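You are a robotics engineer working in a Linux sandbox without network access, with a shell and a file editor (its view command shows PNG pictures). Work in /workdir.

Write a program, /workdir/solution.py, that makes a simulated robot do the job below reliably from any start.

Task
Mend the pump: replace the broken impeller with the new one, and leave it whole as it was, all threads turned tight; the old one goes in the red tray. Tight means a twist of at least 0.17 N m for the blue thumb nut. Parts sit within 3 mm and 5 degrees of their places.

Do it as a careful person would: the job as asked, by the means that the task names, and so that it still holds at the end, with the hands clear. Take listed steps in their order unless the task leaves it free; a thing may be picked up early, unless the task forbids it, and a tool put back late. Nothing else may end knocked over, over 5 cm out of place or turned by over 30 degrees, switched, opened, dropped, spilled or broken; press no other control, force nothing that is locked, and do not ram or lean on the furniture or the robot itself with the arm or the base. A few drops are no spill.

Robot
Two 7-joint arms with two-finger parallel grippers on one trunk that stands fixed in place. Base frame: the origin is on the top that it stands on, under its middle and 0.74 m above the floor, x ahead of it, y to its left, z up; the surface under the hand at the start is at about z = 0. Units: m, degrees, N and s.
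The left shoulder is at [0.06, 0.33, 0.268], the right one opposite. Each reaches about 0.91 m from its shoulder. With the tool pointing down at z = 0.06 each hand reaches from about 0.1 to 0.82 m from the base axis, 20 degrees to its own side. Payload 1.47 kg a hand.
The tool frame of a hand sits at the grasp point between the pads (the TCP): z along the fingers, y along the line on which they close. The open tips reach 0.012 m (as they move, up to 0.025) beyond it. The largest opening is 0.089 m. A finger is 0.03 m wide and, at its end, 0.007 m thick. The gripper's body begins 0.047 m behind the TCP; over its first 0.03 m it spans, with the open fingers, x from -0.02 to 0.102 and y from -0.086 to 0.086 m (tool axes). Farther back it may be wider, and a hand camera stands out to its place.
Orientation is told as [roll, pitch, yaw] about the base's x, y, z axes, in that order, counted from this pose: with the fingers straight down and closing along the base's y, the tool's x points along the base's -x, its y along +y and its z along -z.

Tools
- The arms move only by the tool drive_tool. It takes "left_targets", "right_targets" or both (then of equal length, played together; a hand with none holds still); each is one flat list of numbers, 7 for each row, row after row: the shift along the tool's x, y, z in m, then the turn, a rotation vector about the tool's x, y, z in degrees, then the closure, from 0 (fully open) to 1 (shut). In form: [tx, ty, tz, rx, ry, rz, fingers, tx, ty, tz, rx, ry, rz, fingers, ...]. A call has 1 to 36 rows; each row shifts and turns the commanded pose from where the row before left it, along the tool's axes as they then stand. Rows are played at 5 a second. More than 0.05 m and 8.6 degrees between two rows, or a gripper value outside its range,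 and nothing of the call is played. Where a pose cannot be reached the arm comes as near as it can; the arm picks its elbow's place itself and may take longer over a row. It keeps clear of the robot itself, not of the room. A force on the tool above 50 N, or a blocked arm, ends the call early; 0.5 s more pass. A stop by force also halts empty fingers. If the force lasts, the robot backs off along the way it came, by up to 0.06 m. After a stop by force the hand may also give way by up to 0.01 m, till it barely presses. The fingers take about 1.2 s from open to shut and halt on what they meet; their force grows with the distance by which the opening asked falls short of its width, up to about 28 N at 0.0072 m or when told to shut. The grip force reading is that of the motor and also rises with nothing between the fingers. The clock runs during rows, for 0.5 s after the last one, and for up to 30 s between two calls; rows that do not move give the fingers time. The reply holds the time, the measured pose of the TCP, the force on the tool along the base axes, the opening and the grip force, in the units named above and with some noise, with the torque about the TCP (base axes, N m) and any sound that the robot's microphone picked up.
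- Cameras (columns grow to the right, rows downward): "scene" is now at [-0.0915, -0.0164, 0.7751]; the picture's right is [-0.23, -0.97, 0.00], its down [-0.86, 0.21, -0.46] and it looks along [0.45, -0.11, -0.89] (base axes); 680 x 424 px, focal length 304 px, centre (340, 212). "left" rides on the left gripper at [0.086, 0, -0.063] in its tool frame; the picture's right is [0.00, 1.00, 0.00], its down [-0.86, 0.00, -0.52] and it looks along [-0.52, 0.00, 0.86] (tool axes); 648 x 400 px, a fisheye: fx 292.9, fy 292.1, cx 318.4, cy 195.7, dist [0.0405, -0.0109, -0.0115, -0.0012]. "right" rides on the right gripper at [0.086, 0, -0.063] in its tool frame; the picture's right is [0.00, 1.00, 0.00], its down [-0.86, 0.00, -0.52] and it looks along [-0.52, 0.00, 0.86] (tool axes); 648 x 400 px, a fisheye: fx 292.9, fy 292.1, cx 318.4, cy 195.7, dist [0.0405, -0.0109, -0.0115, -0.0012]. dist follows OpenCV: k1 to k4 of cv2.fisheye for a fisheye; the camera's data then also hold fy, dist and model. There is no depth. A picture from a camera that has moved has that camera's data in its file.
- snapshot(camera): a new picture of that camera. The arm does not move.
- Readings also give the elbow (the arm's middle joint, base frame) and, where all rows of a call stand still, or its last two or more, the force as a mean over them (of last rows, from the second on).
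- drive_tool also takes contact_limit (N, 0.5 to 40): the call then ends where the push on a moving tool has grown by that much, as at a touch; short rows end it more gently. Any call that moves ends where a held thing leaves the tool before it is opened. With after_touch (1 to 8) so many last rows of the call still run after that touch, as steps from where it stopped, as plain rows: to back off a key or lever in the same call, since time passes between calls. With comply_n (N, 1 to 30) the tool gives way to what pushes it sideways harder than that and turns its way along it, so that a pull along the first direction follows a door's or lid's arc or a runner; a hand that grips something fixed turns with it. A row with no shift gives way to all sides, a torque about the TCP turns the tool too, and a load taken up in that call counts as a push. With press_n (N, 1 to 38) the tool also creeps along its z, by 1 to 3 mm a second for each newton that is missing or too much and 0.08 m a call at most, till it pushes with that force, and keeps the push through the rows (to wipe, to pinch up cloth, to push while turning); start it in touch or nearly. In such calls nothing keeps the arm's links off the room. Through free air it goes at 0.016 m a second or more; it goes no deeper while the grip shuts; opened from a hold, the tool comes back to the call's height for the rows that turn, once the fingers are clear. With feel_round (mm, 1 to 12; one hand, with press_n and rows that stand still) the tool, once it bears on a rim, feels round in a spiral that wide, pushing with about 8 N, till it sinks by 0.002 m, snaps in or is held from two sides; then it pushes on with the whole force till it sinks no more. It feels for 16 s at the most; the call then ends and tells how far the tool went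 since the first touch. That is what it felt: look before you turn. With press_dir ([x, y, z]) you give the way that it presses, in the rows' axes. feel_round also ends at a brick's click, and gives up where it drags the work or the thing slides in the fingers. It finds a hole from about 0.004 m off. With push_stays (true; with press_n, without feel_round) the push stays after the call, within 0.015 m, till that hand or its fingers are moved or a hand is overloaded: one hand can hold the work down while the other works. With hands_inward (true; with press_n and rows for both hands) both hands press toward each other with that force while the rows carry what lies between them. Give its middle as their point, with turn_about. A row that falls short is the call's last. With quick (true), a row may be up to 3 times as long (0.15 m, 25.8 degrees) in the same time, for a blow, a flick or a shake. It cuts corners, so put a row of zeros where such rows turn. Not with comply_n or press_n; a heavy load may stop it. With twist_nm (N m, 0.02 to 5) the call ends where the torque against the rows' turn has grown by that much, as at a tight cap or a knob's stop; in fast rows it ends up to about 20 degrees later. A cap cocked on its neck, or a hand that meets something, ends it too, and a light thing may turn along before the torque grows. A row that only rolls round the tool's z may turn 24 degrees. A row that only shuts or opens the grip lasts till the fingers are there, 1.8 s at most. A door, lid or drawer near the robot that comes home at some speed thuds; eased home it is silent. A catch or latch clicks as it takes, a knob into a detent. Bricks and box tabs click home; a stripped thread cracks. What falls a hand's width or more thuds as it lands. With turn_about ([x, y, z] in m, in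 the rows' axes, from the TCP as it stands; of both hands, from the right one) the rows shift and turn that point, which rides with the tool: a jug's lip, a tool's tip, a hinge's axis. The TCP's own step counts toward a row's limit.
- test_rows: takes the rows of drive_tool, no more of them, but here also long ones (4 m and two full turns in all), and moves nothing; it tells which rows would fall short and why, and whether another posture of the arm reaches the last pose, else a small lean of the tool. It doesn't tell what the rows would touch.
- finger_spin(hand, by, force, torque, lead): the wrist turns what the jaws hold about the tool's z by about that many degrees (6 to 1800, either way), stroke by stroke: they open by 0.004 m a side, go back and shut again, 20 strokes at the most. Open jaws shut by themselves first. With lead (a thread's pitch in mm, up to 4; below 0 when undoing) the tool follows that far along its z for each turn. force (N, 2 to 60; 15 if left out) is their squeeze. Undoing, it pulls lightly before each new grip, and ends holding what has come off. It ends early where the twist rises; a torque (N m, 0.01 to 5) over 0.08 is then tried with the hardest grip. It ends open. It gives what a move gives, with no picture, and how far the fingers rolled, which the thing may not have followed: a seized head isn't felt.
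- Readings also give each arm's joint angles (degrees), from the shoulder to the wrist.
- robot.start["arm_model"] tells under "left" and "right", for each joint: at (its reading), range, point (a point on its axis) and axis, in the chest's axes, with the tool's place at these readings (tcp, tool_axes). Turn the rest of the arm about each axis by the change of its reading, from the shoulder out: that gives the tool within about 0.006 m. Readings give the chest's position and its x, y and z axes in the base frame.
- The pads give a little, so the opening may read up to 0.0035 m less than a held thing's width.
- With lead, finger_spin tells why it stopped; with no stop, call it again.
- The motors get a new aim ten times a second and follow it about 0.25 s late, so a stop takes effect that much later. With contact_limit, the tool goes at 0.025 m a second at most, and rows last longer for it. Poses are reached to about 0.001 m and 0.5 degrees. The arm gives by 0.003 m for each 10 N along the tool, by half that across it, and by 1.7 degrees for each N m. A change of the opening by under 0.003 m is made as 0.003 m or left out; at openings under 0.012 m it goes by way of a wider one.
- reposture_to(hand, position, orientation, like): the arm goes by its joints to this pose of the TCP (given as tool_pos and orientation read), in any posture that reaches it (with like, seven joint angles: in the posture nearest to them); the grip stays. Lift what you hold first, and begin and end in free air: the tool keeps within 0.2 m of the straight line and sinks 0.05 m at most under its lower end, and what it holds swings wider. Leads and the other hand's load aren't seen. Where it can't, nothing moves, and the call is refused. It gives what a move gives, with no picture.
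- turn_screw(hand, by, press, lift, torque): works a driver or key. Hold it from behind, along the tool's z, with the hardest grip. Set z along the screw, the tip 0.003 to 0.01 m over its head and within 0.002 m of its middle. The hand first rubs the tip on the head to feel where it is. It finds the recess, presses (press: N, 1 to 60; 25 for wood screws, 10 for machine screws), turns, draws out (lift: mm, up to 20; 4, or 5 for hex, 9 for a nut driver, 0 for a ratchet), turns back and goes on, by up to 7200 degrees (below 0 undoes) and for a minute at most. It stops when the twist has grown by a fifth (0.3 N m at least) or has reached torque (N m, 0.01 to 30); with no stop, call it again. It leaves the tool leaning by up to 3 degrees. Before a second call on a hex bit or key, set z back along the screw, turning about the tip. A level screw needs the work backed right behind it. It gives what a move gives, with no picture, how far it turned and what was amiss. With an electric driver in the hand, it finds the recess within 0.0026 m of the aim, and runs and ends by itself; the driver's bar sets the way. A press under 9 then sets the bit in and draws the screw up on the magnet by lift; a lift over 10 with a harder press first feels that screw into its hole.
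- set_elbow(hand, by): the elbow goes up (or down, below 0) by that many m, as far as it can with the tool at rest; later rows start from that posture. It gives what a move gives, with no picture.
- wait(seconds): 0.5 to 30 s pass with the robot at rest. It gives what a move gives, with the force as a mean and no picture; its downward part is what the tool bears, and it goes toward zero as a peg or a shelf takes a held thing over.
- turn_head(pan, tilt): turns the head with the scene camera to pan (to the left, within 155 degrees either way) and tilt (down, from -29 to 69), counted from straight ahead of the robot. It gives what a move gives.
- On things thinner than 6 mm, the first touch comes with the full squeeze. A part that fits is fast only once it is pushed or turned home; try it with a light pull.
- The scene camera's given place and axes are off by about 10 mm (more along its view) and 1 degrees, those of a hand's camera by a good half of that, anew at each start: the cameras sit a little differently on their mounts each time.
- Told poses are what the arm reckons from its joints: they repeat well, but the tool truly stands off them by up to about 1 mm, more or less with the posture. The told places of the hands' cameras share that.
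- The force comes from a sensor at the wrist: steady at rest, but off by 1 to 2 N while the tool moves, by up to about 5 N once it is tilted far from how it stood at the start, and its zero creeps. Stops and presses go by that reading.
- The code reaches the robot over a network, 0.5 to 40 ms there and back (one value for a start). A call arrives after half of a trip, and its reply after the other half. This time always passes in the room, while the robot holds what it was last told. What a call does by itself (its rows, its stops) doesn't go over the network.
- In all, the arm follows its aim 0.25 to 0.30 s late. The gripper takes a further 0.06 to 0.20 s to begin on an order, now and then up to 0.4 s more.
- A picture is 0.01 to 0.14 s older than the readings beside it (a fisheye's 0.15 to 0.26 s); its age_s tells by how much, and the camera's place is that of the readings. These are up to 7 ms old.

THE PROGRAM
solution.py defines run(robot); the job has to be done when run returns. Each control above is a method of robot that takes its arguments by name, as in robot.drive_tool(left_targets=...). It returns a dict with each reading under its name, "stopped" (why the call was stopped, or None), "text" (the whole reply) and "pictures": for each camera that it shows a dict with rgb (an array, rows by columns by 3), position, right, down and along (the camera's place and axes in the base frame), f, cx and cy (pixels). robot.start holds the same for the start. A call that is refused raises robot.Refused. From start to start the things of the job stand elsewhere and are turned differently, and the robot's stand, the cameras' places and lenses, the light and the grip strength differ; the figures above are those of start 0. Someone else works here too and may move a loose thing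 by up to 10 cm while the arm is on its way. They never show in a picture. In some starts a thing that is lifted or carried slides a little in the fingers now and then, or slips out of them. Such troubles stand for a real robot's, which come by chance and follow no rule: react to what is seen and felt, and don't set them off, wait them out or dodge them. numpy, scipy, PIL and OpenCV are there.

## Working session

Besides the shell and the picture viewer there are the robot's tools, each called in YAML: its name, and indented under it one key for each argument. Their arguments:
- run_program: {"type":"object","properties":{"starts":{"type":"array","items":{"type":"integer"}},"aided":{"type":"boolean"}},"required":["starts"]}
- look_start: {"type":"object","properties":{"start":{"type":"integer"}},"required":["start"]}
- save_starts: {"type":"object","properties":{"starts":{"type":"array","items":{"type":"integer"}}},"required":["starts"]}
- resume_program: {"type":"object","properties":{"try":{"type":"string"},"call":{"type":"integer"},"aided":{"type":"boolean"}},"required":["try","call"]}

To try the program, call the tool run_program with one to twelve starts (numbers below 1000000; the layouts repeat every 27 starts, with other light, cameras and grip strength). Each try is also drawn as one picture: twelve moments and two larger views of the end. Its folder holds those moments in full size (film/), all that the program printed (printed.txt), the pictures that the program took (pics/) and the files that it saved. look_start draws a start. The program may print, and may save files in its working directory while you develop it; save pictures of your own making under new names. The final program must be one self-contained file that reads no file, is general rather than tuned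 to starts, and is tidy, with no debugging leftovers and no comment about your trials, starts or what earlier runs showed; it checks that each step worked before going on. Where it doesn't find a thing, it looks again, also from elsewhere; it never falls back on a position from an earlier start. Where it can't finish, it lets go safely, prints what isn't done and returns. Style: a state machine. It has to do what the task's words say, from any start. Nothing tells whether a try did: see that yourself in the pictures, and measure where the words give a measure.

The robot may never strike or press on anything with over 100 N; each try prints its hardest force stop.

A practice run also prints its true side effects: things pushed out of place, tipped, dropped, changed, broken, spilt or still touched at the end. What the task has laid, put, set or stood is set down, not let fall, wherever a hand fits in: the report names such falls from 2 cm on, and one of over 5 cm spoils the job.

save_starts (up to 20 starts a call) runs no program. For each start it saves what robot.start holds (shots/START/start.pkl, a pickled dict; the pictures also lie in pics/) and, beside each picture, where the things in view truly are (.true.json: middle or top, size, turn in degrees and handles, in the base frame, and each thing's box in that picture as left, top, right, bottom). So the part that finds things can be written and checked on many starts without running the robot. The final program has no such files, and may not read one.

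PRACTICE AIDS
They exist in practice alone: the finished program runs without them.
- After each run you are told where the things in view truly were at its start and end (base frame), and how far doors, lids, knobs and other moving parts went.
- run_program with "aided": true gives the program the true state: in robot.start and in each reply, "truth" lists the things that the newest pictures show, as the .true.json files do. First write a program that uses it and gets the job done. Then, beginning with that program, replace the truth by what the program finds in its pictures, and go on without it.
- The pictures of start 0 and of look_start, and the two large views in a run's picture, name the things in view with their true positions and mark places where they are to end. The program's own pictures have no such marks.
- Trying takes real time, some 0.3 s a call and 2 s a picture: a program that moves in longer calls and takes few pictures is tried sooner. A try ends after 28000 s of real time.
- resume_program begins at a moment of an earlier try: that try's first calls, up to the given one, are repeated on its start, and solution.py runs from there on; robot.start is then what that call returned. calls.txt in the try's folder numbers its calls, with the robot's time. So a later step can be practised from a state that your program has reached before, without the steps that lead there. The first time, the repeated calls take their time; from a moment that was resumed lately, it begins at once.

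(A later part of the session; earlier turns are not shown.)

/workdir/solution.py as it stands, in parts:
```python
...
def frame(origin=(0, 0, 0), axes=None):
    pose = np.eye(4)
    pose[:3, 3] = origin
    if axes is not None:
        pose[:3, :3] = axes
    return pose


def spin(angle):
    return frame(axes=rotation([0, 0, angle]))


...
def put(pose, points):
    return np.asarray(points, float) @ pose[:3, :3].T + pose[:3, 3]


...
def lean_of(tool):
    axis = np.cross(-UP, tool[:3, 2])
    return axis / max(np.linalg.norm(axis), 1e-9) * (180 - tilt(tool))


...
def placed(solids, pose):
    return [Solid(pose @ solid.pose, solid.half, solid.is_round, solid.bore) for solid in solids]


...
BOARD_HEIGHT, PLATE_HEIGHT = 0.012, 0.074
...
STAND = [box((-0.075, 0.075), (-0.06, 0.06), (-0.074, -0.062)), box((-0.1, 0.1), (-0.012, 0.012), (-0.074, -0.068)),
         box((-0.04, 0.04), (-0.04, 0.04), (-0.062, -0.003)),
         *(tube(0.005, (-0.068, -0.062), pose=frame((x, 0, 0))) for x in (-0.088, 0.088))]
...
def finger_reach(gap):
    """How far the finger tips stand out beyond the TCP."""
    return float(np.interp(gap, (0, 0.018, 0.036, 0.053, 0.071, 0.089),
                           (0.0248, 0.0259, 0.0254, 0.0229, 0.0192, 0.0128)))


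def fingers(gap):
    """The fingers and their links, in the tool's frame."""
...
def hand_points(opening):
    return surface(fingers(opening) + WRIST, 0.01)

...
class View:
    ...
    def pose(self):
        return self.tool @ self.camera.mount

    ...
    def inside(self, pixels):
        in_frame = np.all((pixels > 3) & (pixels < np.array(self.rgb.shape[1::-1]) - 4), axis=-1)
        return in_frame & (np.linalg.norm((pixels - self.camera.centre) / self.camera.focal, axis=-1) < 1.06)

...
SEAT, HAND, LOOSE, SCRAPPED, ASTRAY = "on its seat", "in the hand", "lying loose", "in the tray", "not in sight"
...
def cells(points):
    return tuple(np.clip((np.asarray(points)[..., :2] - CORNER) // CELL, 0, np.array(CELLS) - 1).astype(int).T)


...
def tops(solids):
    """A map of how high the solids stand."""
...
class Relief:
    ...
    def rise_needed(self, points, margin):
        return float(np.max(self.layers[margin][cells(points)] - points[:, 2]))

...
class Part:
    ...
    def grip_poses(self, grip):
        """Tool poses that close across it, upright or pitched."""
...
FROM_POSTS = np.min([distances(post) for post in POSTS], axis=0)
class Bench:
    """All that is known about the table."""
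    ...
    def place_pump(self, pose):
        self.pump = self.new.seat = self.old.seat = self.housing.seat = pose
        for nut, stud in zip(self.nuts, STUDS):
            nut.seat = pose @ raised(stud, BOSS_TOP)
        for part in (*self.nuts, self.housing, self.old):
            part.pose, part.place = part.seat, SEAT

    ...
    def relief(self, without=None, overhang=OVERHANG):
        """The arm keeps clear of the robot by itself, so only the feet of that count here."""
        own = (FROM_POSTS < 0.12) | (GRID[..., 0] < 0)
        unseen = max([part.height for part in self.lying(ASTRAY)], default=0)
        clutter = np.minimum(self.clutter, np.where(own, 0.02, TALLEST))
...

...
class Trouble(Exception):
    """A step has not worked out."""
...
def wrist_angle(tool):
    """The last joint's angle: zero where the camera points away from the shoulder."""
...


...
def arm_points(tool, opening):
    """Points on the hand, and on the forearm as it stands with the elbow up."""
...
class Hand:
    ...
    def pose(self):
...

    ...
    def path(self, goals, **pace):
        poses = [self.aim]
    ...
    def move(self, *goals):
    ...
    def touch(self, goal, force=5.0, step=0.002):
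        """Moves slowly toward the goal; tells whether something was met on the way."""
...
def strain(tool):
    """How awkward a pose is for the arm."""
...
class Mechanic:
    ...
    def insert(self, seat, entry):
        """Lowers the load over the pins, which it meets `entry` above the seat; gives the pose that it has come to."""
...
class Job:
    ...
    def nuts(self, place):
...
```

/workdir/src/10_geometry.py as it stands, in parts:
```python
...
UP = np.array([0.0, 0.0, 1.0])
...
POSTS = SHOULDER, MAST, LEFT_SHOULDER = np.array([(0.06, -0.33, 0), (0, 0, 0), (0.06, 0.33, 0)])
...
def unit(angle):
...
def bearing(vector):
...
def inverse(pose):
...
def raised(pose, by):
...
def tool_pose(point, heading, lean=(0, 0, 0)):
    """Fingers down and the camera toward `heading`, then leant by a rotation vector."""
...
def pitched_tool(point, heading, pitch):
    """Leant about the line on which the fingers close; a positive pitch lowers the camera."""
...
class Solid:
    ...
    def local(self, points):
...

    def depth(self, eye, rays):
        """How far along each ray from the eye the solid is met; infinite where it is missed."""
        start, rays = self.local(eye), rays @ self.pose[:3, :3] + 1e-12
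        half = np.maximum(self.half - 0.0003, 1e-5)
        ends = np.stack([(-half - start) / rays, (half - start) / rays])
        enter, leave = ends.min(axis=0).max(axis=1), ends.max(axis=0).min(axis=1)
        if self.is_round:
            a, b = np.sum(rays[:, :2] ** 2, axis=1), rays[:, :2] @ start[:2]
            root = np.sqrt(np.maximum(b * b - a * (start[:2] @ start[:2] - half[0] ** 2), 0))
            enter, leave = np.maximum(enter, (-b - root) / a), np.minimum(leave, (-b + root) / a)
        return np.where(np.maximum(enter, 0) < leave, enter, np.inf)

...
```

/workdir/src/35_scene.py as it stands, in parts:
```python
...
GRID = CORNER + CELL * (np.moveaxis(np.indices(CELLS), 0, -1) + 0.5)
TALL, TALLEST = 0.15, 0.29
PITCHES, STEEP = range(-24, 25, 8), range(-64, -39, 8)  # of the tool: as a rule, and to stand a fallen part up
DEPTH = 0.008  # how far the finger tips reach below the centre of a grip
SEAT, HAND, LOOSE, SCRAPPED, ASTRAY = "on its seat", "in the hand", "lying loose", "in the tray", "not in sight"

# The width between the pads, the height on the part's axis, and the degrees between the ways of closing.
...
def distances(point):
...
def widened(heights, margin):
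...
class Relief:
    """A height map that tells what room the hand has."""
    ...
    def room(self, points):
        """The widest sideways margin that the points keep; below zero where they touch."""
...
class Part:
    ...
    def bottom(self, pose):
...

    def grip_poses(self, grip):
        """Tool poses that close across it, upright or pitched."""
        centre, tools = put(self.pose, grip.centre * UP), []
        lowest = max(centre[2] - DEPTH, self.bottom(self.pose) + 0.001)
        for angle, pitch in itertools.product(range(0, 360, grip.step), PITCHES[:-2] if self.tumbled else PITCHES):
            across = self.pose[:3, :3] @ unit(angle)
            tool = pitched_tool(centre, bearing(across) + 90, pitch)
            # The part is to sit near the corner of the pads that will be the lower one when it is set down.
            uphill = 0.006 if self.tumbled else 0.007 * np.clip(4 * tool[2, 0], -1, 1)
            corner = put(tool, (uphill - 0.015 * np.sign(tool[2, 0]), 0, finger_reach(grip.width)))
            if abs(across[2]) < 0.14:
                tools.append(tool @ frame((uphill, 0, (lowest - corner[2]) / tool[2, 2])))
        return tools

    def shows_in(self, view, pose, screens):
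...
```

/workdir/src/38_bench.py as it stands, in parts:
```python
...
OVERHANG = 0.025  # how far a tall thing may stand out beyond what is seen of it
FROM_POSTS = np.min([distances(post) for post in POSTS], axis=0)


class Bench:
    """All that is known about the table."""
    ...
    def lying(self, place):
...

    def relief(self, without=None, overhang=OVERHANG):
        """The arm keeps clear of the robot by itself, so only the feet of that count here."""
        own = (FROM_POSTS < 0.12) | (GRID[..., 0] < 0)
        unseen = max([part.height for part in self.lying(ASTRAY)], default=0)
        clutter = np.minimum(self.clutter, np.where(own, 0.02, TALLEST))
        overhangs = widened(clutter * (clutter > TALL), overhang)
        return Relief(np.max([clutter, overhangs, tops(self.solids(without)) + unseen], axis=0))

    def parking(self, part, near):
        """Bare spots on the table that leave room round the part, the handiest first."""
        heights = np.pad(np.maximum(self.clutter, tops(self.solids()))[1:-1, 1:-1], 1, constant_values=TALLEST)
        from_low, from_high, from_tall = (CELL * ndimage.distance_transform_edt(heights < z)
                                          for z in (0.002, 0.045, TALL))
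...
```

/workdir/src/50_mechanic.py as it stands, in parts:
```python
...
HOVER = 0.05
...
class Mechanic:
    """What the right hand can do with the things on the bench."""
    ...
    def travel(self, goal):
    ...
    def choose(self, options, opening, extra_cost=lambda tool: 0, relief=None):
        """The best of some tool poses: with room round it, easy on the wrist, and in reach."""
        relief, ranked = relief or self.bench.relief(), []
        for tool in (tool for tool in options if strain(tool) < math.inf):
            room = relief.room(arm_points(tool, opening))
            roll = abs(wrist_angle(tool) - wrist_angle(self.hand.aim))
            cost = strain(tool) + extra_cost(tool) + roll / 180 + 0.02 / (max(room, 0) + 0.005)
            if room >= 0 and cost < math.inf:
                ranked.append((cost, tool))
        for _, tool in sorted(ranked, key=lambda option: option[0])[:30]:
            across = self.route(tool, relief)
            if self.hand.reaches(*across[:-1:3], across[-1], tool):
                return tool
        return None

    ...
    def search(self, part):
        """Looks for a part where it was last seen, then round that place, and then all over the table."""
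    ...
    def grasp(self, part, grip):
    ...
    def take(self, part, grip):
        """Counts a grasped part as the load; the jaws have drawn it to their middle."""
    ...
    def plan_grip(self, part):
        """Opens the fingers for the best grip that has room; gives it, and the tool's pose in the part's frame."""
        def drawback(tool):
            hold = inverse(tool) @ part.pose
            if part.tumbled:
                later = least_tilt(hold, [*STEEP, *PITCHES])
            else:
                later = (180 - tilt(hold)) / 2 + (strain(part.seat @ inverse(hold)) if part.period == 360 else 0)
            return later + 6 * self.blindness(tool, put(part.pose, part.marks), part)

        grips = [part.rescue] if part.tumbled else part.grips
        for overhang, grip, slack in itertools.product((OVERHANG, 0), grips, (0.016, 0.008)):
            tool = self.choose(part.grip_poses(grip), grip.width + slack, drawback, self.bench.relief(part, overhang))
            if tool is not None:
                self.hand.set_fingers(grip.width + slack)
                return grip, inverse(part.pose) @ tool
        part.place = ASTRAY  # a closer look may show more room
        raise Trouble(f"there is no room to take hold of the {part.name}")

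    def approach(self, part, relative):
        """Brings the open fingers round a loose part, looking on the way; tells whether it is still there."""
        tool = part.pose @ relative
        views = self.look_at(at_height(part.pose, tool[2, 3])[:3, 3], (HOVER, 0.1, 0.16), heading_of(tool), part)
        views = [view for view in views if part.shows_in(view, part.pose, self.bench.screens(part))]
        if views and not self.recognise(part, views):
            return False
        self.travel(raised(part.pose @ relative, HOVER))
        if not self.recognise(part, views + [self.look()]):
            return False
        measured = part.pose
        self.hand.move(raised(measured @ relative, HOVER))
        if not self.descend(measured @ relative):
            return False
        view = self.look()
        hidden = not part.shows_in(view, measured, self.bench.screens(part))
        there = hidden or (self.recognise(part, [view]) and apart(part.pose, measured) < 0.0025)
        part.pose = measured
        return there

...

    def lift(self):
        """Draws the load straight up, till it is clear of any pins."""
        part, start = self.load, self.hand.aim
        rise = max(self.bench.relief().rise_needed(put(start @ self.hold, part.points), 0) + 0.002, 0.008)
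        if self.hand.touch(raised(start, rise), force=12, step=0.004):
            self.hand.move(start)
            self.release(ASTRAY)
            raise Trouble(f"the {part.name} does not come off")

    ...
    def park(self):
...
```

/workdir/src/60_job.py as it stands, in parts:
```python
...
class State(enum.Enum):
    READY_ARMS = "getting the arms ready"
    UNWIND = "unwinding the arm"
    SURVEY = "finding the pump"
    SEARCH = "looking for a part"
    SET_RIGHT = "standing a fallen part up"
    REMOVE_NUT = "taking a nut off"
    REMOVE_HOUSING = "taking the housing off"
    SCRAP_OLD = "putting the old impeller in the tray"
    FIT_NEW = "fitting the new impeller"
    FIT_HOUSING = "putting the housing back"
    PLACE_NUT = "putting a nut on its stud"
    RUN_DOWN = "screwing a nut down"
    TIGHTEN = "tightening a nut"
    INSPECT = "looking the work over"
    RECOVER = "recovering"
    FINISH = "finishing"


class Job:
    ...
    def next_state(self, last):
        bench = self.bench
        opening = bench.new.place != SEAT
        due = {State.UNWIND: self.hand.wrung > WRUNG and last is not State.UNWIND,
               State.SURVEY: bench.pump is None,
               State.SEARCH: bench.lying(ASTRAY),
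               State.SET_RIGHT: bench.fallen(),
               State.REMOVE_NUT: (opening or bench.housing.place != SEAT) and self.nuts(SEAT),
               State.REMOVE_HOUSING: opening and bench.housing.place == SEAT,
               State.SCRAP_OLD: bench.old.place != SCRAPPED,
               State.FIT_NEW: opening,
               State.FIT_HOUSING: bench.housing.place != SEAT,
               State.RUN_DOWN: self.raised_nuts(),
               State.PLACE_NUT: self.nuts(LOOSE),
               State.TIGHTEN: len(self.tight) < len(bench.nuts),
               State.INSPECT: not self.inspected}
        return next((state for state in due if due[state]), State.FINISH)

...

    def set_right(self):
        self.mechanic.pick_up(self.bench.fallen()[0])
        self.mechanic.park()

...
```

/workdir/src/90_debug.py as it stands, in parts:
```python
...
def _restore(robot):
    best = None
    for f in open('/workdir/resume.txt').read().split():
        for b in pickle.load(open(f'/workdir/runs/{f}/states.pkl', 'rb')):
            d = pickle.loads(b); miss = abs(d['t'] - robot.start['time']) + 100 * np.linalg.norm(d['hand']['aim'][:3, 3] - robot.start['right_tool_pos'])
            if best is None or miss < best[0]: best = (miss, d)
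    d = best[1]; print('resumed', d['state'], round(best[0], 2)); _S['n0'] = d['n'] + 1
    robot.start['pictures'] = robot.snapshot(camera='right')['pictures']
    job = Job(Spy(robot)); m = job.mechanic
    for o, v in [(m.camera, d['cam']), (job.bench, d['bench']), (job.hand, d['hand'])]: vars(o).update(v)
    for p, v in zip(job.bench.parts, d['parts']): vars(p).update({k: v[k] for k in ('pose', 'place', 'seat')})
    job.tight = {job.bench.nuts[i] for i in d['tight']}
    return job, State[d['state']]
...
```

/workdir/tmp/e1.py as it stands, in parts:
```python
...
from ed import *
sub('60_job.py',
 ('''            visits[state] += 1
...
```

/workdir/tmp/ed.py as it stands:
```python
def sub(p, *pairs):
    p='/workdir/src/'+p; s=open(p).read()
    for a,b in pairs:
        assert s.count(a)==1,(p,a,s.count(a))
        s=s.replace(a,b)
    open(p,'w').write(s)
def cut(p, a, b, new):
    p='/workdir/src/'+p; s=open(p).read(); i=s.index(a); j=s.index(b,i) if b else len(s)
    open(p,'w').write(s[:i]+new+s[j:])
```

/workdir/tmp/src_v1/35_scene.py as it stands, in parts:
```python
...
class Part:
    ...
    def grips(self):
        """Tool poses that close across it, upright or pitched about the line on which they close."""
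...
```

```bash
cd /workdir
cat > tmp/gmap.py <<'E'
import sys; sys.path.insert(0,'/workdir')
from solution import *
name=sys.argv[1]; px,py,yaw=map(float,sys.argv[2:5])
b=Bench(); b.clutter[:]=0; b.place_pump(frame((px,py,PLATE_HEIGHT))@spin(yaw))
part={'nut':b.nuts[1],'new':b.new,'housing':b.housing}[name]
for p in b.parts:
    if p.place==ASTRAY: p.pose,p.place=frame((0.6,0.4,0)),LOOSE
if name!='nut':
    for p in b.nuts+[b.housing]: p.pose,p.place=frame((0.6,0.4,0)),LOOSE
part.place=HAND; rel=b.relief(part,0); base=tops(placed(STAND,b.pump))
for x in np.arange(0.15,-0.151,-0.01):
    row=''
    for y in np.arange(0.15,-0.151,-0.01):
        part.pose=frame((px+x,py+y,0))@spin(17)
        if base[cells(put(part.pose,part.points))].max()>0 or FROM_POSTS[cells(part.pose[:3,3])]<0.08: row+='# '; continue
        ch='X '
        for gi,g in enumerate(part.grips):
            ok=[t for t in sorted(part.grip_poses(g),key=strain) if strain(t)<math.inf]
            t=next((t for t in ok if rel.rise_needed(put(t,hand_points(g.width+0.008)),0)<0 and rel.rise_needed(arm_points(t,g.width+0.008),0)<0),None)
            if t is not None:
                k=round(np.linalg.norm(lean_of(t))/8); ch=('.123' if gi==0 else 'habc')[k]+' '; break
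        row+=ch
    print(row,flush=True)
E
(time python3 tmp/gmap.py nut 0.21 0 -90 > tmp/g1.txt) 2>&1 | grep real & python3 tmp/gmap.py new 0.21 0 -90 > tmp/g2.txt; wait; paste tmp/g1.txt tmp/g2.txt
```

```text
real	0m39.481s
. . . . . . . . . . . . . . . . . . . . . . . . . . . . . . . 	. . . . . . . . . . . . . . . . . . . . . . . . . . . . . . . 
. . . . . . . . . . . . . . . . . . . . . . . . . . . . . . . 	. . . . . . . . . . . . . . . . . . . . . . . . . . . . . . . 
. . . . . . . . . . . . . . . . . . . . . . . . . . . . . . . 	. . . . . . . . . . . . . . . . . . . . . . . . . . . . . . . 
. . . . . . . . . . . . . . . . . . . . . . . . . . . . . . . 	. . . . . . . . . . . . . . . . . . . . . . . . . . . . . . . 
. . . . . . . . . . . . . . . . . . . . . . . . . . . . . . . 	. . . . . . . . . . . . . . . . . . . . . . . . . . . . . . . 
. . . . . . . . . . . . . . . . . . . . . . . . . . . . . . . 	. . . . . . . . . . . . . . . . . . 1 2 3 3 3 1 . . . . . . . 
. . . . . . . . . . 1 1 1 1 1 1 1 1 . . . . . . . . . . . . . 	. . . . . . . . . . 1 1 1 1 h h h h h h h h h 3 . . . . . . . 
. . . . . . . . . 3 X X X X X X X X X X X X 3 . . . . . . . . 	. . . . . . . # # # # # # # # # # # # # # # # # # . . . . . . 
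. . . . . . . # # # # # # # # # # # # # # # # # # . . . . . . 	. . . . . . # # # # # # # # # # # # # # # # # # # # . . . . . 
. . . . . . . # # # # # # # # # # # # # # # # # # . . . . . . 	. . . . . 3 # # # # # # # # # # # # # # # # # # # # . . . . . 
. . . . . . . # # # # # # # # # # # # # # # # # # . . . . . . 	. . . . . 3 # # # # # # # # # # # # # # # # # # # # . . . . . 
. . . . . . 3 # # # # # # # # # # # # # # # # # # 3 . . . . . 	. . . . . 2 # # # # # # # # # # # # # # # # # # # # . . . . . 
. . . . . 3 X # # # # # # # # # # # # # # # # # # X . . . . . 	. . . . # # # # # # # # # # # # # # # # # # # # # # # . . . . 
. . . . # # # # # # # # # # # # # # # # # # # # # # # . . . . 	. . . . # # # # # # # # # # # # # # # # # # # # # # # # . . . 
. . . . # # # # # # # # # # # # # # # # # # # # # # # . . . . 	. . . # # # # # # # # # # # # # # # # # # # # # # # # # . . . 
. . . . # # # # # # # # # # # # # # # # # # # # # # # . . . . 	. . . # # # # # # # # # # # # # # # # # # # # # # # # # . . . 
. . . . # # # # # # # # # # # # # # # # # # # # # # # 2 . . . 	. . . # # # # # # # # # # # # # # # # # # # # # # # # # . . . 
. . . . # # # # # # # # # # # # # # # # # # # # # # # 2 . . . 	. . . # # # # # # # # # # # # # # # # # # # # # # # # # . . . 
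. . . . . 3 X # # # # # # # # # # # # # # # # # # X 2 . . . . 	. . . . # # # # # # # # # # # # # # # # # # # # # # # . . . . 
. . . . . . X # # # # # # # # # # # # # # # # # # 3 . . . . . 	. . . . . . # # # # # # # # # # # # # # # # # # # # . . . . . 
. . . . . . 3 # # # # # # # # # # # # # # # # # # 3 . . . . 1 	. . . . . . # # # # # # # # # # # # # # # # # # # # . . . . 1 
. . . . . . . # # # # # # # # # # # # # # # # # # . . . . . 1 	. . . . . . # # # # # # # # # # # # # # # # # # # # . . . . 1 
. . . . . . . # # # # # # # # # # # # # # # # # . . . . . 1 1 	. . . . . . # # # # # # # # # # # # # # # # # # # . . . . 1 1 
. . . . . . . . 1 X X X X X X X X X X X X X . . . . . . . 1 1 	. . . . . . . # # # # # # # # # # # # # # # # # . . . . . 1 1 
. . . . . . . . . 1 X X X X X X X X X X . . . . . . . . 1 1 1 	. . . . . . . 1 3 h h X X a a a a a a a . . . . . . . . . 1 1 
. . . . . . . . . . X X X X X X X X X X 2 . . . . . . . 1 1 1 	. . . . . . . . 3 3 X X X X X a a a a a 2 2 2 2 2 . . . 1 1 1 
. . . . . . . . . . X X X X X X X X X X X 1 . . . . . . 1 1 1 	. . . . . . . . . . . . a a a a a a a a a h h 3 2 . . . 1 1 1 
. . . . . . . . . . X X X X X X X X X X 1 . . . . . . . 1 1 1 	. . . . . . . . . 1 h X X X X X X X X b a h 3 2 2 2 . . 1 . 1 
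. . . . . . . . . . 1 X X # # # # X X X 2 . . . . . . . 1 1 1 	. . . . . . . . 1 h a X X # # # # X X X b 3 3 2 2 2 . . . 2 2 
. . . . . . . . . . 1 # # # # # # # # # X 3 . . . . . . 1 1 1 	. . . . . . . . 1 h a # # # # # # # # # 3 3 3 2 2 2 . . . . . 
. . . . . . . . . . # # # # # # # # # # # 3 1 . . . . . 1 1 1 	. . . . . . . . 1 h # # # # # # # # # # # 3 3 3 2 2 . . . . . 
```

```bash
cd /workdir; cat runs/038_start211/calls.txt | awk '{print $2,$4}' | awk '$2!="wait"{printf "%s:%s ", $1, substr($2,1,2)}' | fold -w 200 | tail -14; python3 tmp/mont.py tmp/o.png 3 1 $(ls runs/038_start204/pics/*_right.png | tail -42 | head -12 | awk 'NR%2==0')
```

```text
2.1:dr 402.2:te 405.0:dr 406.1:sn 407.3:dr 411.3:dr 412.4:dr 413.2:dr 414.3:sn 415.4:te 416.4:dr 416.5:te 419.3:dr 420.4:sn 423.6:dr 424.7:sn 426.5:dr 429.1:dr 430.2:sn 432.7:dr 433.7:dr 433.8:te 437.
0:dr 438.1:sn 439.8:dr 446.0:dr 447.2:dr 448.0:dr 449.1:sn 450.3:te 451.3:dr 451.4:te 455.1:dr 456.1:sn 459.4:dr 460.4:sn 461.6:dr 464.2:dr 465.3:sn 467.6:dr 468.7:dr 468.8:te 471.6:dr 472.7:sn 473.8:
dr 476.1:dr 477.3:dr 478.1:dr 479.2:sn 479.6:te 481.0:dr 485.2:dr 487.0:dr 489.0:dr 493.1:dr 496.9:dr 499.7:dr 504.3:dr 509.2:dr 512.0:dr 515.4:dr 519.4:dr 521.5:dr 525.0:dr 528.8:dr 530.5:dr 534.9:dr
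 538.9:dr 540.8:dr 544.6:dr 548.6:dr 550.4:dr 554.7:dr 559.5:dr 561.6:dr 564.0:dr 565.2:dr 566.0:dr 566.7:te 567.5:dr 567.6:te 570.4:dr 571.5:sn 574.5:dr 575.6:se 576.6:sn 577.8:dr 580.6:dr 581.7:sn 5
84.0:dr 585.0:dr 585.1:te 587.5:dr 588.6:se 589.7:sn 591.0:dr 593.3:dr 594.5:dr 595.3:dr 596.3:sn 596.8:te 598.1:dr 603.4:dr 605.2:dr 607.1:dr 610.8:dr 614.3:dr 616.1:dr 620.3:dr 624.1:dr 626.1:dr 629
.5:dr 633.3:dr 635.2:dr 637.8:dr 640.5:dr 642.2:dr 645.2:dr 649.0:dr 650.8:dr 653.8:dr 657.6:dr 659.5:dr 662.6:dr 663.8:dr 667.8:dr 669.8:dr 672.8:dr 673.9:dr 675.0:dr 677.0:dr 677.5:te 681.8:dr 682.9
:sn 685.7:dr 686.9:dr 687.7:dr 688.7:sn 693.6:dr 694.7:sn 697.4:dr 698.5:sn 701.0:dr 702.1:sn 704.1:te 705.5:dr 705.6:te 708.8:dr 709.9:sn 713.0:dr 714.1:sn 715.3:dr 718.1:dr 719.2:sn 721.5:dr 722.5:d
r 722.6:te 725.0:dr 726.1:sn 727.2:dr 729.1:dr 731.8:dr 733.0:dr 733.8:dr 734.9:sn 735.3:te 736.6:dr 741.9:dr 743.9:dr 745.8:dr 749.8:dr 753.7:dr 755.5:dr 758.7:dr 762.5:dr 764.2:dr 768.6:dr 772.4:dr 
774.4:dr 778.4:dr 782.2:dr 784.1:dr 787.4:dr 791.0:dr 792.9:dr 796.9:dr 800.7:dr 802.4:dr 806.8:dr 810.6:dr 812.6:dr 815.2:dr 816.4:dr 817.2:dr 817.6:te 818.4:dr 818.5:te 821.8:dr 822.9:sn 825.7:dr 82
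6.8:sn 827.9:dr 830.5:dr 831.5:sn 833.5:dr 834.5:dr 834.6:te 837.7:dr 838.8:sn 840.0:dr 841.8:dr 852.4:dr 853.5:dr 854.2:dr 855.3:sn 855.7:te 857.1:dr 859.9:dr 861.9:dr 863.9:dr 867.1:dr 870.9:dr 872.
8:dr 877.2:dr 881.5:dr 883.4:dr 887.8:dr 891.4:dr 893.2:dr 897.2:dr 901.1:dr 903.0:dr 907.0:dr 910.8:dr 912.8:dr 917.2:dr 921.0:dr 922.9:dr 926.9:dr 930.5:dr 932.5:dr 935.0:dr 936.2:dr 937.0:dr 937.1:
te 937.9:dr 942.3:dr 944.4:dr 946.3:dr 947.1:dr 947.9:dr 948.7:dr 949.5:dr 950.3:dr 951.1:dr 951.9:dr 952.7:dr 953.9:dr 954.7:dr 954.8:te 955.6:dr 957.8:dr 959.8:dr 961.8:dr 962.6:dr 963.4:dr 964.1:dr
 965.0:dr 965.7:dr 966.5:dr 967.7:dr 968.5:dr 968.6:te 969.4:dr 971.6:dr 973.6:dr 975.6:dr 976.4:dr 977.2:dr 978.0:dr 979.2:dr 980.0:dr 980.2:te 984.0:dr 985.1:sn 985.4:te 988.6:dr 989.7:sn 989.9:te 9
92.5:dr 993.6:sn 999.7:dr 
```

```bash
cd /workdir; cp -r src tmp/src_038; python3 - <<'E'
import sys; sys.path.insert(0,'tmp')
from ed import *
sub('10_geometry.py',('''    def depth(self, eye, rays):
''','''    def gap(self, points):
        """About how near the points come to it; below zero if one lies inside."""
        offsets = np.abs(self.local(points))
        if self.is_round:
            offsets[:, :2] = np.linalg.norm(offsets[:, :2], axis=1, keepdims=True)
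        return (offsets - self.half).max(axis=1).min()

    def depth(self, eye, rays):
'''))
sub('35_scene.py',('''SEAT, HAND, LOOSE, SCRAPPED, ASTRAY = "on its seat", "in the hand", "lying loose", "in the tray", "not in sight"
''','''SEAT, HAND, LOOSE, SCRAPPED = "on its seat", "in the hand", "lying loose", "in the tray"
CORNERED, ASTRAY = "in a tight spot", "not in sight"
'''),
('''    def grip_poses(self, grip):
        """Tool poses that close across it, upright or pitched."""
        centre, tools = put(self.pose, grip.centre * UP), []
        lowest = max(centre[2] - DEPTH, self.bottom(self.pose) + 0.001)
        for angle, pitch in itertools.product(range(0, 360, grip.step), PITCHES[:-2] if self.tumbled else PITCHES):
            across = self.pose[:3, :3] @ unit(angle)
            tool = pitched_tool(centre, bearing(across) + 90, pitch)
            # The part is to sit near the corner of the pads that will be the lower one when it is set down.
            uphill = 0.006 if self.tumbled else 0.007 * np.clip(4 * tool[2, 0], -1, 1)
            corner = put(tool, (uphill - 0.015 * np.sign(tool[2, 0]), 0, finger_reach(grip.width)))
            if abs(across[2]) < 0.14:
                tools.append(tool @ frame((uphill, 0, (lowest - corner[2]) / tool[2, 2])))
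        return tools
''','''    def grip_poses(self, grip, pitches, shifts=()):
        """Tool poses that close across it, upright or pitched; `shifts` are places across the width of the pads."""
        centre = put(self.pose, grip.centre * UP)
        lowest = max(centre[2] - DEPTH, self.bottom(self.pose) + 0.001)
        for angle, pitch in itertools.product(range(0, 360, grip.step), pitches):
            across = self.pose[:3, :3] @ unit(angle)
            tool = pitched_tool(centre, bearing(across) + 90, pitch)
            # As a rule it is to sit near the corner of the pads that will be the lower one when it is set down.
            for shift in shifts or [0.006 if self.tumbled else 0.007 * np.clip(4 * tool[2, 0], -1, 1)]:
                corner = put(tool, (shift - 0.015 * np.sign(tool[2, 0]), 0, finger_reach(grip.width)))
                if abs(across[2]) < 0.14:
                    yield tool @ frame((shift, 0, (lowest - corner[2]) / tool[2, 2]))
'''))
sub('38_bench.py',('''    def relief(self, without=None, overhang=OVERHANG):
        """The arm keeps clear of the robot by itself, so only the feet of that count here."""
        own = (FROM_POSTS < 0.12) | (GRID[..., 0] < 0)
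        unseen = max([part.height for part in self.lying(ASTRAY)], default=0)
        clutter = np.minimum(self.clutter, np.where(own, 0.02, TALLEST))
        overhangs = widened(clutter * (clutter > TALL), overhang)
        return Relief(np.max([clutter, overhangs, tops(self.solids(without)) + unseen], axis=0))
''','''    def relief(self, without=None, overhang=OVERHANG):
        unseen = max([part.height for part in self.lying(ASTRAY)], default=0)
        clutter = np.minimum(self.clutter, CEILING)
        overhangs = widened(clutter * (clutter > TALL), overhang)
        return Relief(np.max([clutter, overhangs, tops(self.solids(without)) + unseen], axis=0))

    def gap(self, points, solids):
        """How near the points come to the solids; below zero where they meet these or the clutter."""
        if np.any(np.minimum(self.clutter, CEILING)[cells(points)] > points[:, 2]):
            return -1
        return min(solid.gap(points) for solid in solids)
'''),('''FROM_POSTS = np.min([distances(post) for post in POSTS], axis=0)
''','''FROM_POSTS = np.min([distances(post) for post in POSTS], axis=0)
# How high clutter is taken to be at most. The arm keeps clear of the robot by itself, so only the feet of that count.
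CEILING = np.where((FROM_POSTS < 0.12) | (GRID[..., 0] < 0), 0.02, TALLEST)
'''))
sub('50_mechanic.py',('''            room = relief.room(arm_points(tool, opening))
            roll = abs(wrist_angle(tool) - wrist_angle(self.hand.aim))
            cost = strain(tool) + extra_cost(tool) + roll / 180 + 0.02 / (max(room, 0) + 0.005)
            if room >= 0 and cost < math.inf:
                ranked.append((cost, tool))
''','''            room = relief.room(arm_points(tool, opening))
            roll = abs(wrist_angle(tool) - wrist_angle(self.hand.aim))
            cost = strain(tool) + extra_cost(tool) + roll / 180 + 0.02 / (room + 0.005) if room >= 0 else math.inf
            if cost < math.inf:
                ranked.append((cost, tool))
'''),
('''        grips = [part.rescue] if part.tumbled else part.grips
        for overhang, grip, slack in itertools.product((OVERHANG, 0), grips, (0.016, 0.008)):
            tool = self.choose(part.grip_poses(grip), grip.width + slack, drawback, self.bench.relief(part, overhang))
''','''        grips, pitches = ([part.rescue], PITCHES[:-2]) if part.tumbled else (part.grips, PITCHES)
        for overhang, grip, slack in itertools.product((OVERHANG, 0), grips, (0.016, 0.008)):
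            relief = self.bench.relief(part, overhang)
            tool = self.choose(part.grip_poses(grip, pitches), grip.width + slack, drawback, relief)
'''),
('''        part.place = ASTRAY  # a closer look may show more room
''','''        part.place = CORNERED
'''),
('''    def approach(self, part, relative):
''','''    def approach(self, part, relative, way_out=HOVER * UP):
'''),
('''        self.travel(raised(part.pose @ relative, HOVER))
''','''        self.travel(frame(way_out) @ part.pose @ relative)
'''),
('''        self.hand.move(raised(measured @ relative, HOVER))
''','''        self.hand.move(frame(way_out) @ measured @ relative)
'''),
('''    def lift(self):
''','''    def plan_pinch(self, part, grip):
        """A tool pose that holds a cornered part, if only by the edge of the pads, and the way back along the fingers."""
        opening, solids, back = grip.width + 0.008, self.bench.solids(part), frame((0, 0, -0.06))
        swept = np.vstack([hand_points(opening) - by * UP for by in (0, 0.005, 0.025, 0.045)])

        def drawback(outside):
            tool = outside @ inverse(back)
            aside, _, deep = put(inverse(tool) @ part.pose, grip.centre * UP)
            gap = self.bench.gap(put(tool, swept), solids) if deep < finger_reach(grip.width) else 0
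            return 0.02 / gap + 300 * abs(aside) + 600 * deep if gap > 0.002 else math.inf

        tools = part.grip_poses(grip, range(-32, 33, 8), (-0.011, -0.006, 0, 0.006, 0.011))
        outside = self.choose((tool @ back for tool in tools), opening, drawback, self.bench.relief(part, 0))
        if outside is None:
            raise Trouble(f"there is no way to get at the {part.name}")
        self.hand.set_fingers(opening)
        return outside @ inverse(back), outside[:3, :3] @ back[:3, 3]

    def draw_out(self, part):
        grip = part.rescue if part.tumbled else part.grips[0]
        tool, way_out = self.plan_pinch(part, grip)
        if not self.approach(part, inverse(part.pose) @ tool, way_out):
            part.place = ASTRAY
            raise Trouble(f"the {part.name} is not where it was seen")
        self.grasp(part, grip)
        self.take(part, grip)
        self.hand.touch(frame(way_out) @ self.hand.aim, force=12, step=0.004)
        self.lift()

    def lift(self):
'''))
sub('60_job.py',('''    SET_RIGHT = "standing''','''    DRAW_OUT = "getting a part out of a tight spot"
    SET_RIGHT = "standing'''),
('''               State.SET_RIGHT: bench''','''               State.DRAW_OUT: bench.lying(CORNERED),
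               State.SET_RIGHT: bench'''),
('''    def set_right(self):
''','''    def draw_out(self):
        part = self.bench.lying(CORNERED)[0]
        self.mechanic.search(part)
        self.mechanic.draw_out(part)
        self.mechanic.park()

    def set_right(self):
'''))
E
./build.sh
cat > tmp/gmap.py <<'E'
import sys,time; sys.path.insert(0,'/workdir')
from solution import *
name=sys.argv[1]; px,py,yaw=map(float,sys.argv[2:5]); level=float(sys.argv[5]) if len(sys.argv)>5 else 0
b=Bench(); b.clutter[:]=0; b.place_pump(frame((px,py,PLATE_HEIGHT))@spin(yaw))
part={'nut':b.nuts[1],'new':b.new,'housing':b.housing}[name]
for p in b.parts:
    if p.place==ASTRAY: p.pose,p.place=frame((0.6,0.4,0)),LOOSE
if name!='nut':
    for p in b.nuts+[b.housing]: p.pose,p.place=frame((0.6,0.4,0)),LOOSE
class H:
    aim=tool_pose((.3,-.1,.3),0); opening=.04
    def reaches(s,*a): return True
    def set_fingers(s,o): pass
m=Mechanic.__new__(Mechanic); m.bench=b; m.hand=H(); m.load=None
part.place=HAND; rel=b.relief(part,0); T=[]
for x in np.arange(0.114,-0.131,-0.01):
    row=''
    for y in np.arange(0.12,-0.121,-0.02):
        part.pose=frame((px+x,py+y,0))@spin(17); P=put(part.pose,part.points)
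        if min(s.gap(P) for s in b.solids(part))<0:
            part.pose=raised(part.pose,0.0121); P=put(part.pose,part.points)
            if min(s.gap(P) for s in b.solids(part))<0 or placed(STAND,b.pump)[0].gap(part.pose[None,:3,3]-0.005*UP)>-0.003: row+='  #   '; continue
        ch=None; on='^' if part.pose[2,3]>0 else ' '
        for gi,g in enumerate(part.grips):
            ok=[t for t in sorted(part.grip_poses(g,PITCHES),key=strain) if strain(t)<math.inf]
            if any(rel.rise_needed(put(t,hand_points(g.width+0.008)),0)<0 and rel.rise_needed(arm_points(t,g.width+0.008),0)<0 for t in ok): ch='  .  '; break
        if ch is None:
            t0=time.time()
            try:
                t,w=m.plan_pinch(part,part.grips[0]); h=put(inverse(t)@part.pose,part.grips[0].centre*UP); ch=f"{np.linalg.norm(lean_of(t)):2.0f}/{h[0]*1000:<+2.0f}"[:5].ljust(5)
            except Trouble: ch='  X  '
            T.append(time.time()-t0)
        row+=on+ch
    print(f'{x:6.3f}',row,flush=True)
print(np.mean(T),max(T))
E
python3 tmp/gmap.py nut 0.21 0 -90 > tmp/g1.txt & python3 tmp/gmap.py nut 0.148 -0.064 -45 > tmp/g2.txt; wait; cat tmp/g1.txt tmp/g2.txt
```

```text
1791 solution.py
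Still running in the background as job /tmp/bash_jobs.1000/4ee7b12edf52 (pid 10801).
```

```bash
cd /workdir; cat /tmp/bash_jobs.1000/4ee7b12edf52/rc 2>/dev/null; cat tmp/g1.txt tmp/g2.txt
```

```text
0
 0.114    .     .     .     .     .     .     .     .     .     .     .     .     .  
 0.104    .     .     .     .     .     .     .     .     .     .     .     .     .  
 0.094    .     .     .     .     .     .     .     .     .     .     .     .     .  
 0.084    .     .     .     .     .    8/-6  8/-6  0/-1   .     .     .     .     .  
 0.074    .     .     .    8/-1  8/-1  8/-1  8/-6  8/-1  8/-1  0/-1   .     .     .  
 0.064    .     .    #     #     #     #     #     #     #     #     #      .     .  
 0.054    .     .    #   ^ 8/-0^16/-1^  X  ^  X  ^  X  ^16/-1^ 8/+0  #      .     .  
 0.044    .     .    #   ^ 8/-1  #     #     #     #     #   ^16/+0  #      .     .  
 0.034    .     .    #   ^16/-1  #     #     #     #     #   ^16/-1  #     0/-1   .  
 0.024    .    #     #   ^  X    #     #     #     #     #   ^  X    #     0/-1   .  
 0.014    .    #     #   ^  X    #     #     #     #     #   ^  X    #     #      .  
 0.004    .    #     #   ^  X    #     #     #     #     #   ^16/-1  #     #      .  
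-0.006    .    #     #   ^  X    #     #     #     #     #   ^16/-1  #     #      .  
-0.016    .    #     #   ^  X    #     #     #     #     #   ^  X    #     #      .  
-0.026    .     .    #   ^  X    #     #     #     #     #   ^  X    #     8/-1   .  
-0.036    .     .    #   ^ 8/-1  #     #     #     #     #   ^16/-1  #     0/-1   .  
-0.046    .     .    #   ^16/-0  #     #     #     #     #   ^ 8/-1  #      .     .  
-0.056    .     .    #   ^ 8/+0^16/-1^  X  ^  X  ^  X  ^ 8/-1^ 8/-6  #      .     .  
-0.066    .     .    #     #     #     #     #     #     #     #     #      .     .  
-0.076    .     .     .    8/-6   X     X     X     X    0/-1  0/-1   .     .     .  
-0.086    .     .     .    0/-1   X     X     X     X    0/+0   .     .     .     .  
-0.096    .     .     .     .   32/+0   X     X     X   32/+0   .     .     .     .  
-0.106    .     .     .     .   32/+0   X     X     X   32/-0   .     .     .     .  
-0.116    .     .     .     .    8/-1   X     X     X     X     .     .     .     .  
-0.126    .     .     .     .    8/-6  #     #     #    32/+0   .     .     .     .  
9.277204599135962 19.565526485443115
 0.114    .     .     .     .     .     .     .     .     .     .     .     .     .  
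 0.104    .     .     .     .     .     .     .     .     .     .     .     .     .  
 0.094    .     .     .     .     .    0/-1  #     #     0/-1   .     .     .     .  
 0.084    .     .     .     .     .    8/-1  #     #      X    #      .     .     .  
 0.074    .     .     .     .    0/-1  #   ^ 8/-6^ 8/-6  #     #     #      .     .  
 0.064    .     .     .     .    8/-1  #     #   ^  X    #     #     #      .     .  
 0.054    .     .     .    8/-1  #   ^  X    #   ^  X  ^24/-0  #     #      .     .  
 0.044    .     .     .   16/-1  #     #     #     #   ^16/-1  #      X     .     .  
 0.034    .     .    8/-1  #   ^  X    #     #     #   ^  X  ^ 8/-1  #      .     .  
 0.024    .     .    8/-1  #     #     #     #     #     #   ^16/-1  #      .     .  
 0.014    .     .    #   ^  X    #     #     #     #     #   ^  X  ^ 8/-0  #      .  
 0.004    .     .    #     #     #     #     #     #     #     #   ^ 8/+0  #      .  
-0.006    .    #   ^ 8/-6  #     #     #     #     #     #     #     #    32/+0   .  
-0.016    .    #   ^16/-1^  X    #     #     #     #     #   ^  X    #      .     .  
-0.026    .     X    #   ^  X    #     #     #     #     #     #    16/-1   .     .  
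-0.036    .     X    #   ^  X  ^  X    #     #     #   ^  X    #     0/-1   .     .  
-0.046    .    8/-1  #     #   ^  X    #     #     #     #     8/-1   .     .     .  
-0.056    .    8/-1  #     #   ^  X  ^  X    #   ^  X    #     8/-1   .     .     .  
-0.066    .   16/-6  #     #     #   ^  X    #     #    16/-1  8/-1   .     .     .  
-0.076    .    #     #     #     #   ^  X  ^  X    #     8/-1   .     .     .     .  
-0.086    .    #     #     #     #     #     #    16/-1   .     .     .     .     .  
-0.096    .    #     #     #     #     #     #     8/-1   .     .     .     .     .  
-0.106    .    #     #     #     #      X   16/-1   .     .     .     .     .     .  
-0.116    .    #     #     #     #      X   16/-6   .     .     .     .     .     .  
-0.126    .    #     #     #     #      X   16/-6   .     .     .     .     .     .  
8.247166614378653 19.28136110305786
```

run_program:
  starts: [204,211]
  aided: true

```text
start 204: the program ran to its end; ended at 780 s after 454 calls; force stops 0; side effects: none; picture: runs/039_start204/film.png
truly, at the start (base frame, m): new impeller middle [0.322, -0.245, 0.012], turned 176.0 degrees; pump housing middle [0.21, 0.003, 0.103], turned -90.0 degrees; blue thumb nut middle [0.21, -0.053, 0.113], turned -90.0 degrees; blue thumb nut middle [0.253, 0.03, 0.113], turned -90.0 degrees; blue thumb nut middle [0.167, 0.03, 0.113], turned -90.0 degrees; broken impeller middle [0.21, 0.0, 0.086], turned -90.0 degrees; red tray inside top [0.083, -0.184, 0.004], turned -93.0 degrees; pump leaflet middle [0.548, -0.215, 0.133], turned -88.0 degrees
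truly, at the end (base frame, m): new impeller middle [0.21, 0.0, 0.086], turned 180.0 degrees; pump housing middle [0.21, 0.002, 0.103], turned -90.0 degrees; blue thumb nut middle [0.21, -0.053, 0.113], turned -81.0 degrees; blue thumb nut middle [0.253, 0.03, 0.113], turned -111.0 degrees; blue thumb nut middle [0.167, 0.03, 0.113], turned -20.0 degrees; broken impeller middle [0.084, -0.159, 0.016], turned -85.0 degrees; red tray inside top [0.083, -0.184, 0.004], turned -93.0 degrees; pump leaflet middle [0.548, -0.215, 0.133], turned -88.0 degrees
The pump is mended.
end 780.4

start 211: the program ran to its end; ended at 1014 s after 555 calls; force stops 0; side effects: none; picture: runs/039_start211/film.png
truly, at the start (base frame, m): new impeller middle [0.28, -0.207, 0.012], turned -46.0 degrees; pump housing middle [0.21, -0.047, 0.103], turned -90.0 degrees; blue thumb nut middle [0.21, -0.103, 0.113], turned -90.0 degrees; blue thumb nut middle [0.253, -0.02, 0.113], turned -90.0 degrees; blue thumb nut middle [0.167, -0.02, 0.113], turned -90.0 degrees; broken impeller middle [0.21, -0.05, 0.086], turned -90.0 degrees; red tray inside top [0.289, -0.341, 0.004], turned 149.0 degrees; pump leaflet middle [0.538, -0.294, 0.133], turned -95.0 degrees; red tray middle [0.289, -0.341, 0.013], turned 149.0 degrees
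truly, at the end (base frame, m): new impeller middle [0.21, -0.05, 0.086], turned 0.0 degrees; pump housing middle [0.211, -0.047, 0.103], turned -90.0 degrees; blue thumb nut middle [0.21, -0.103, 0.113], turned -93.0 degrees; blue thumb nut middle [0.253, -0.02, 0.113], turned -87.0 degrees; blue thumb nut middle [0.167, -0.02, 0.113], turned -6.0 degrees; broken impeller middle [0.29, -0.341, 0.016], turned -163.0 degrees; red tray inside top [0.289, -0.341, 0.004], turned 149.0 degrees; pump leaflet middle [0.538, -0.294, 0.133], turned -95.0 degrees; red tray middle [0.289, -0.341, 0.013], turned 149.0 degrees
While screwing a nut down: the nut does not run down its thread
While putting a nut on its stud: the nut is not where it was seen
The pump is mended.
end 1014.4
```

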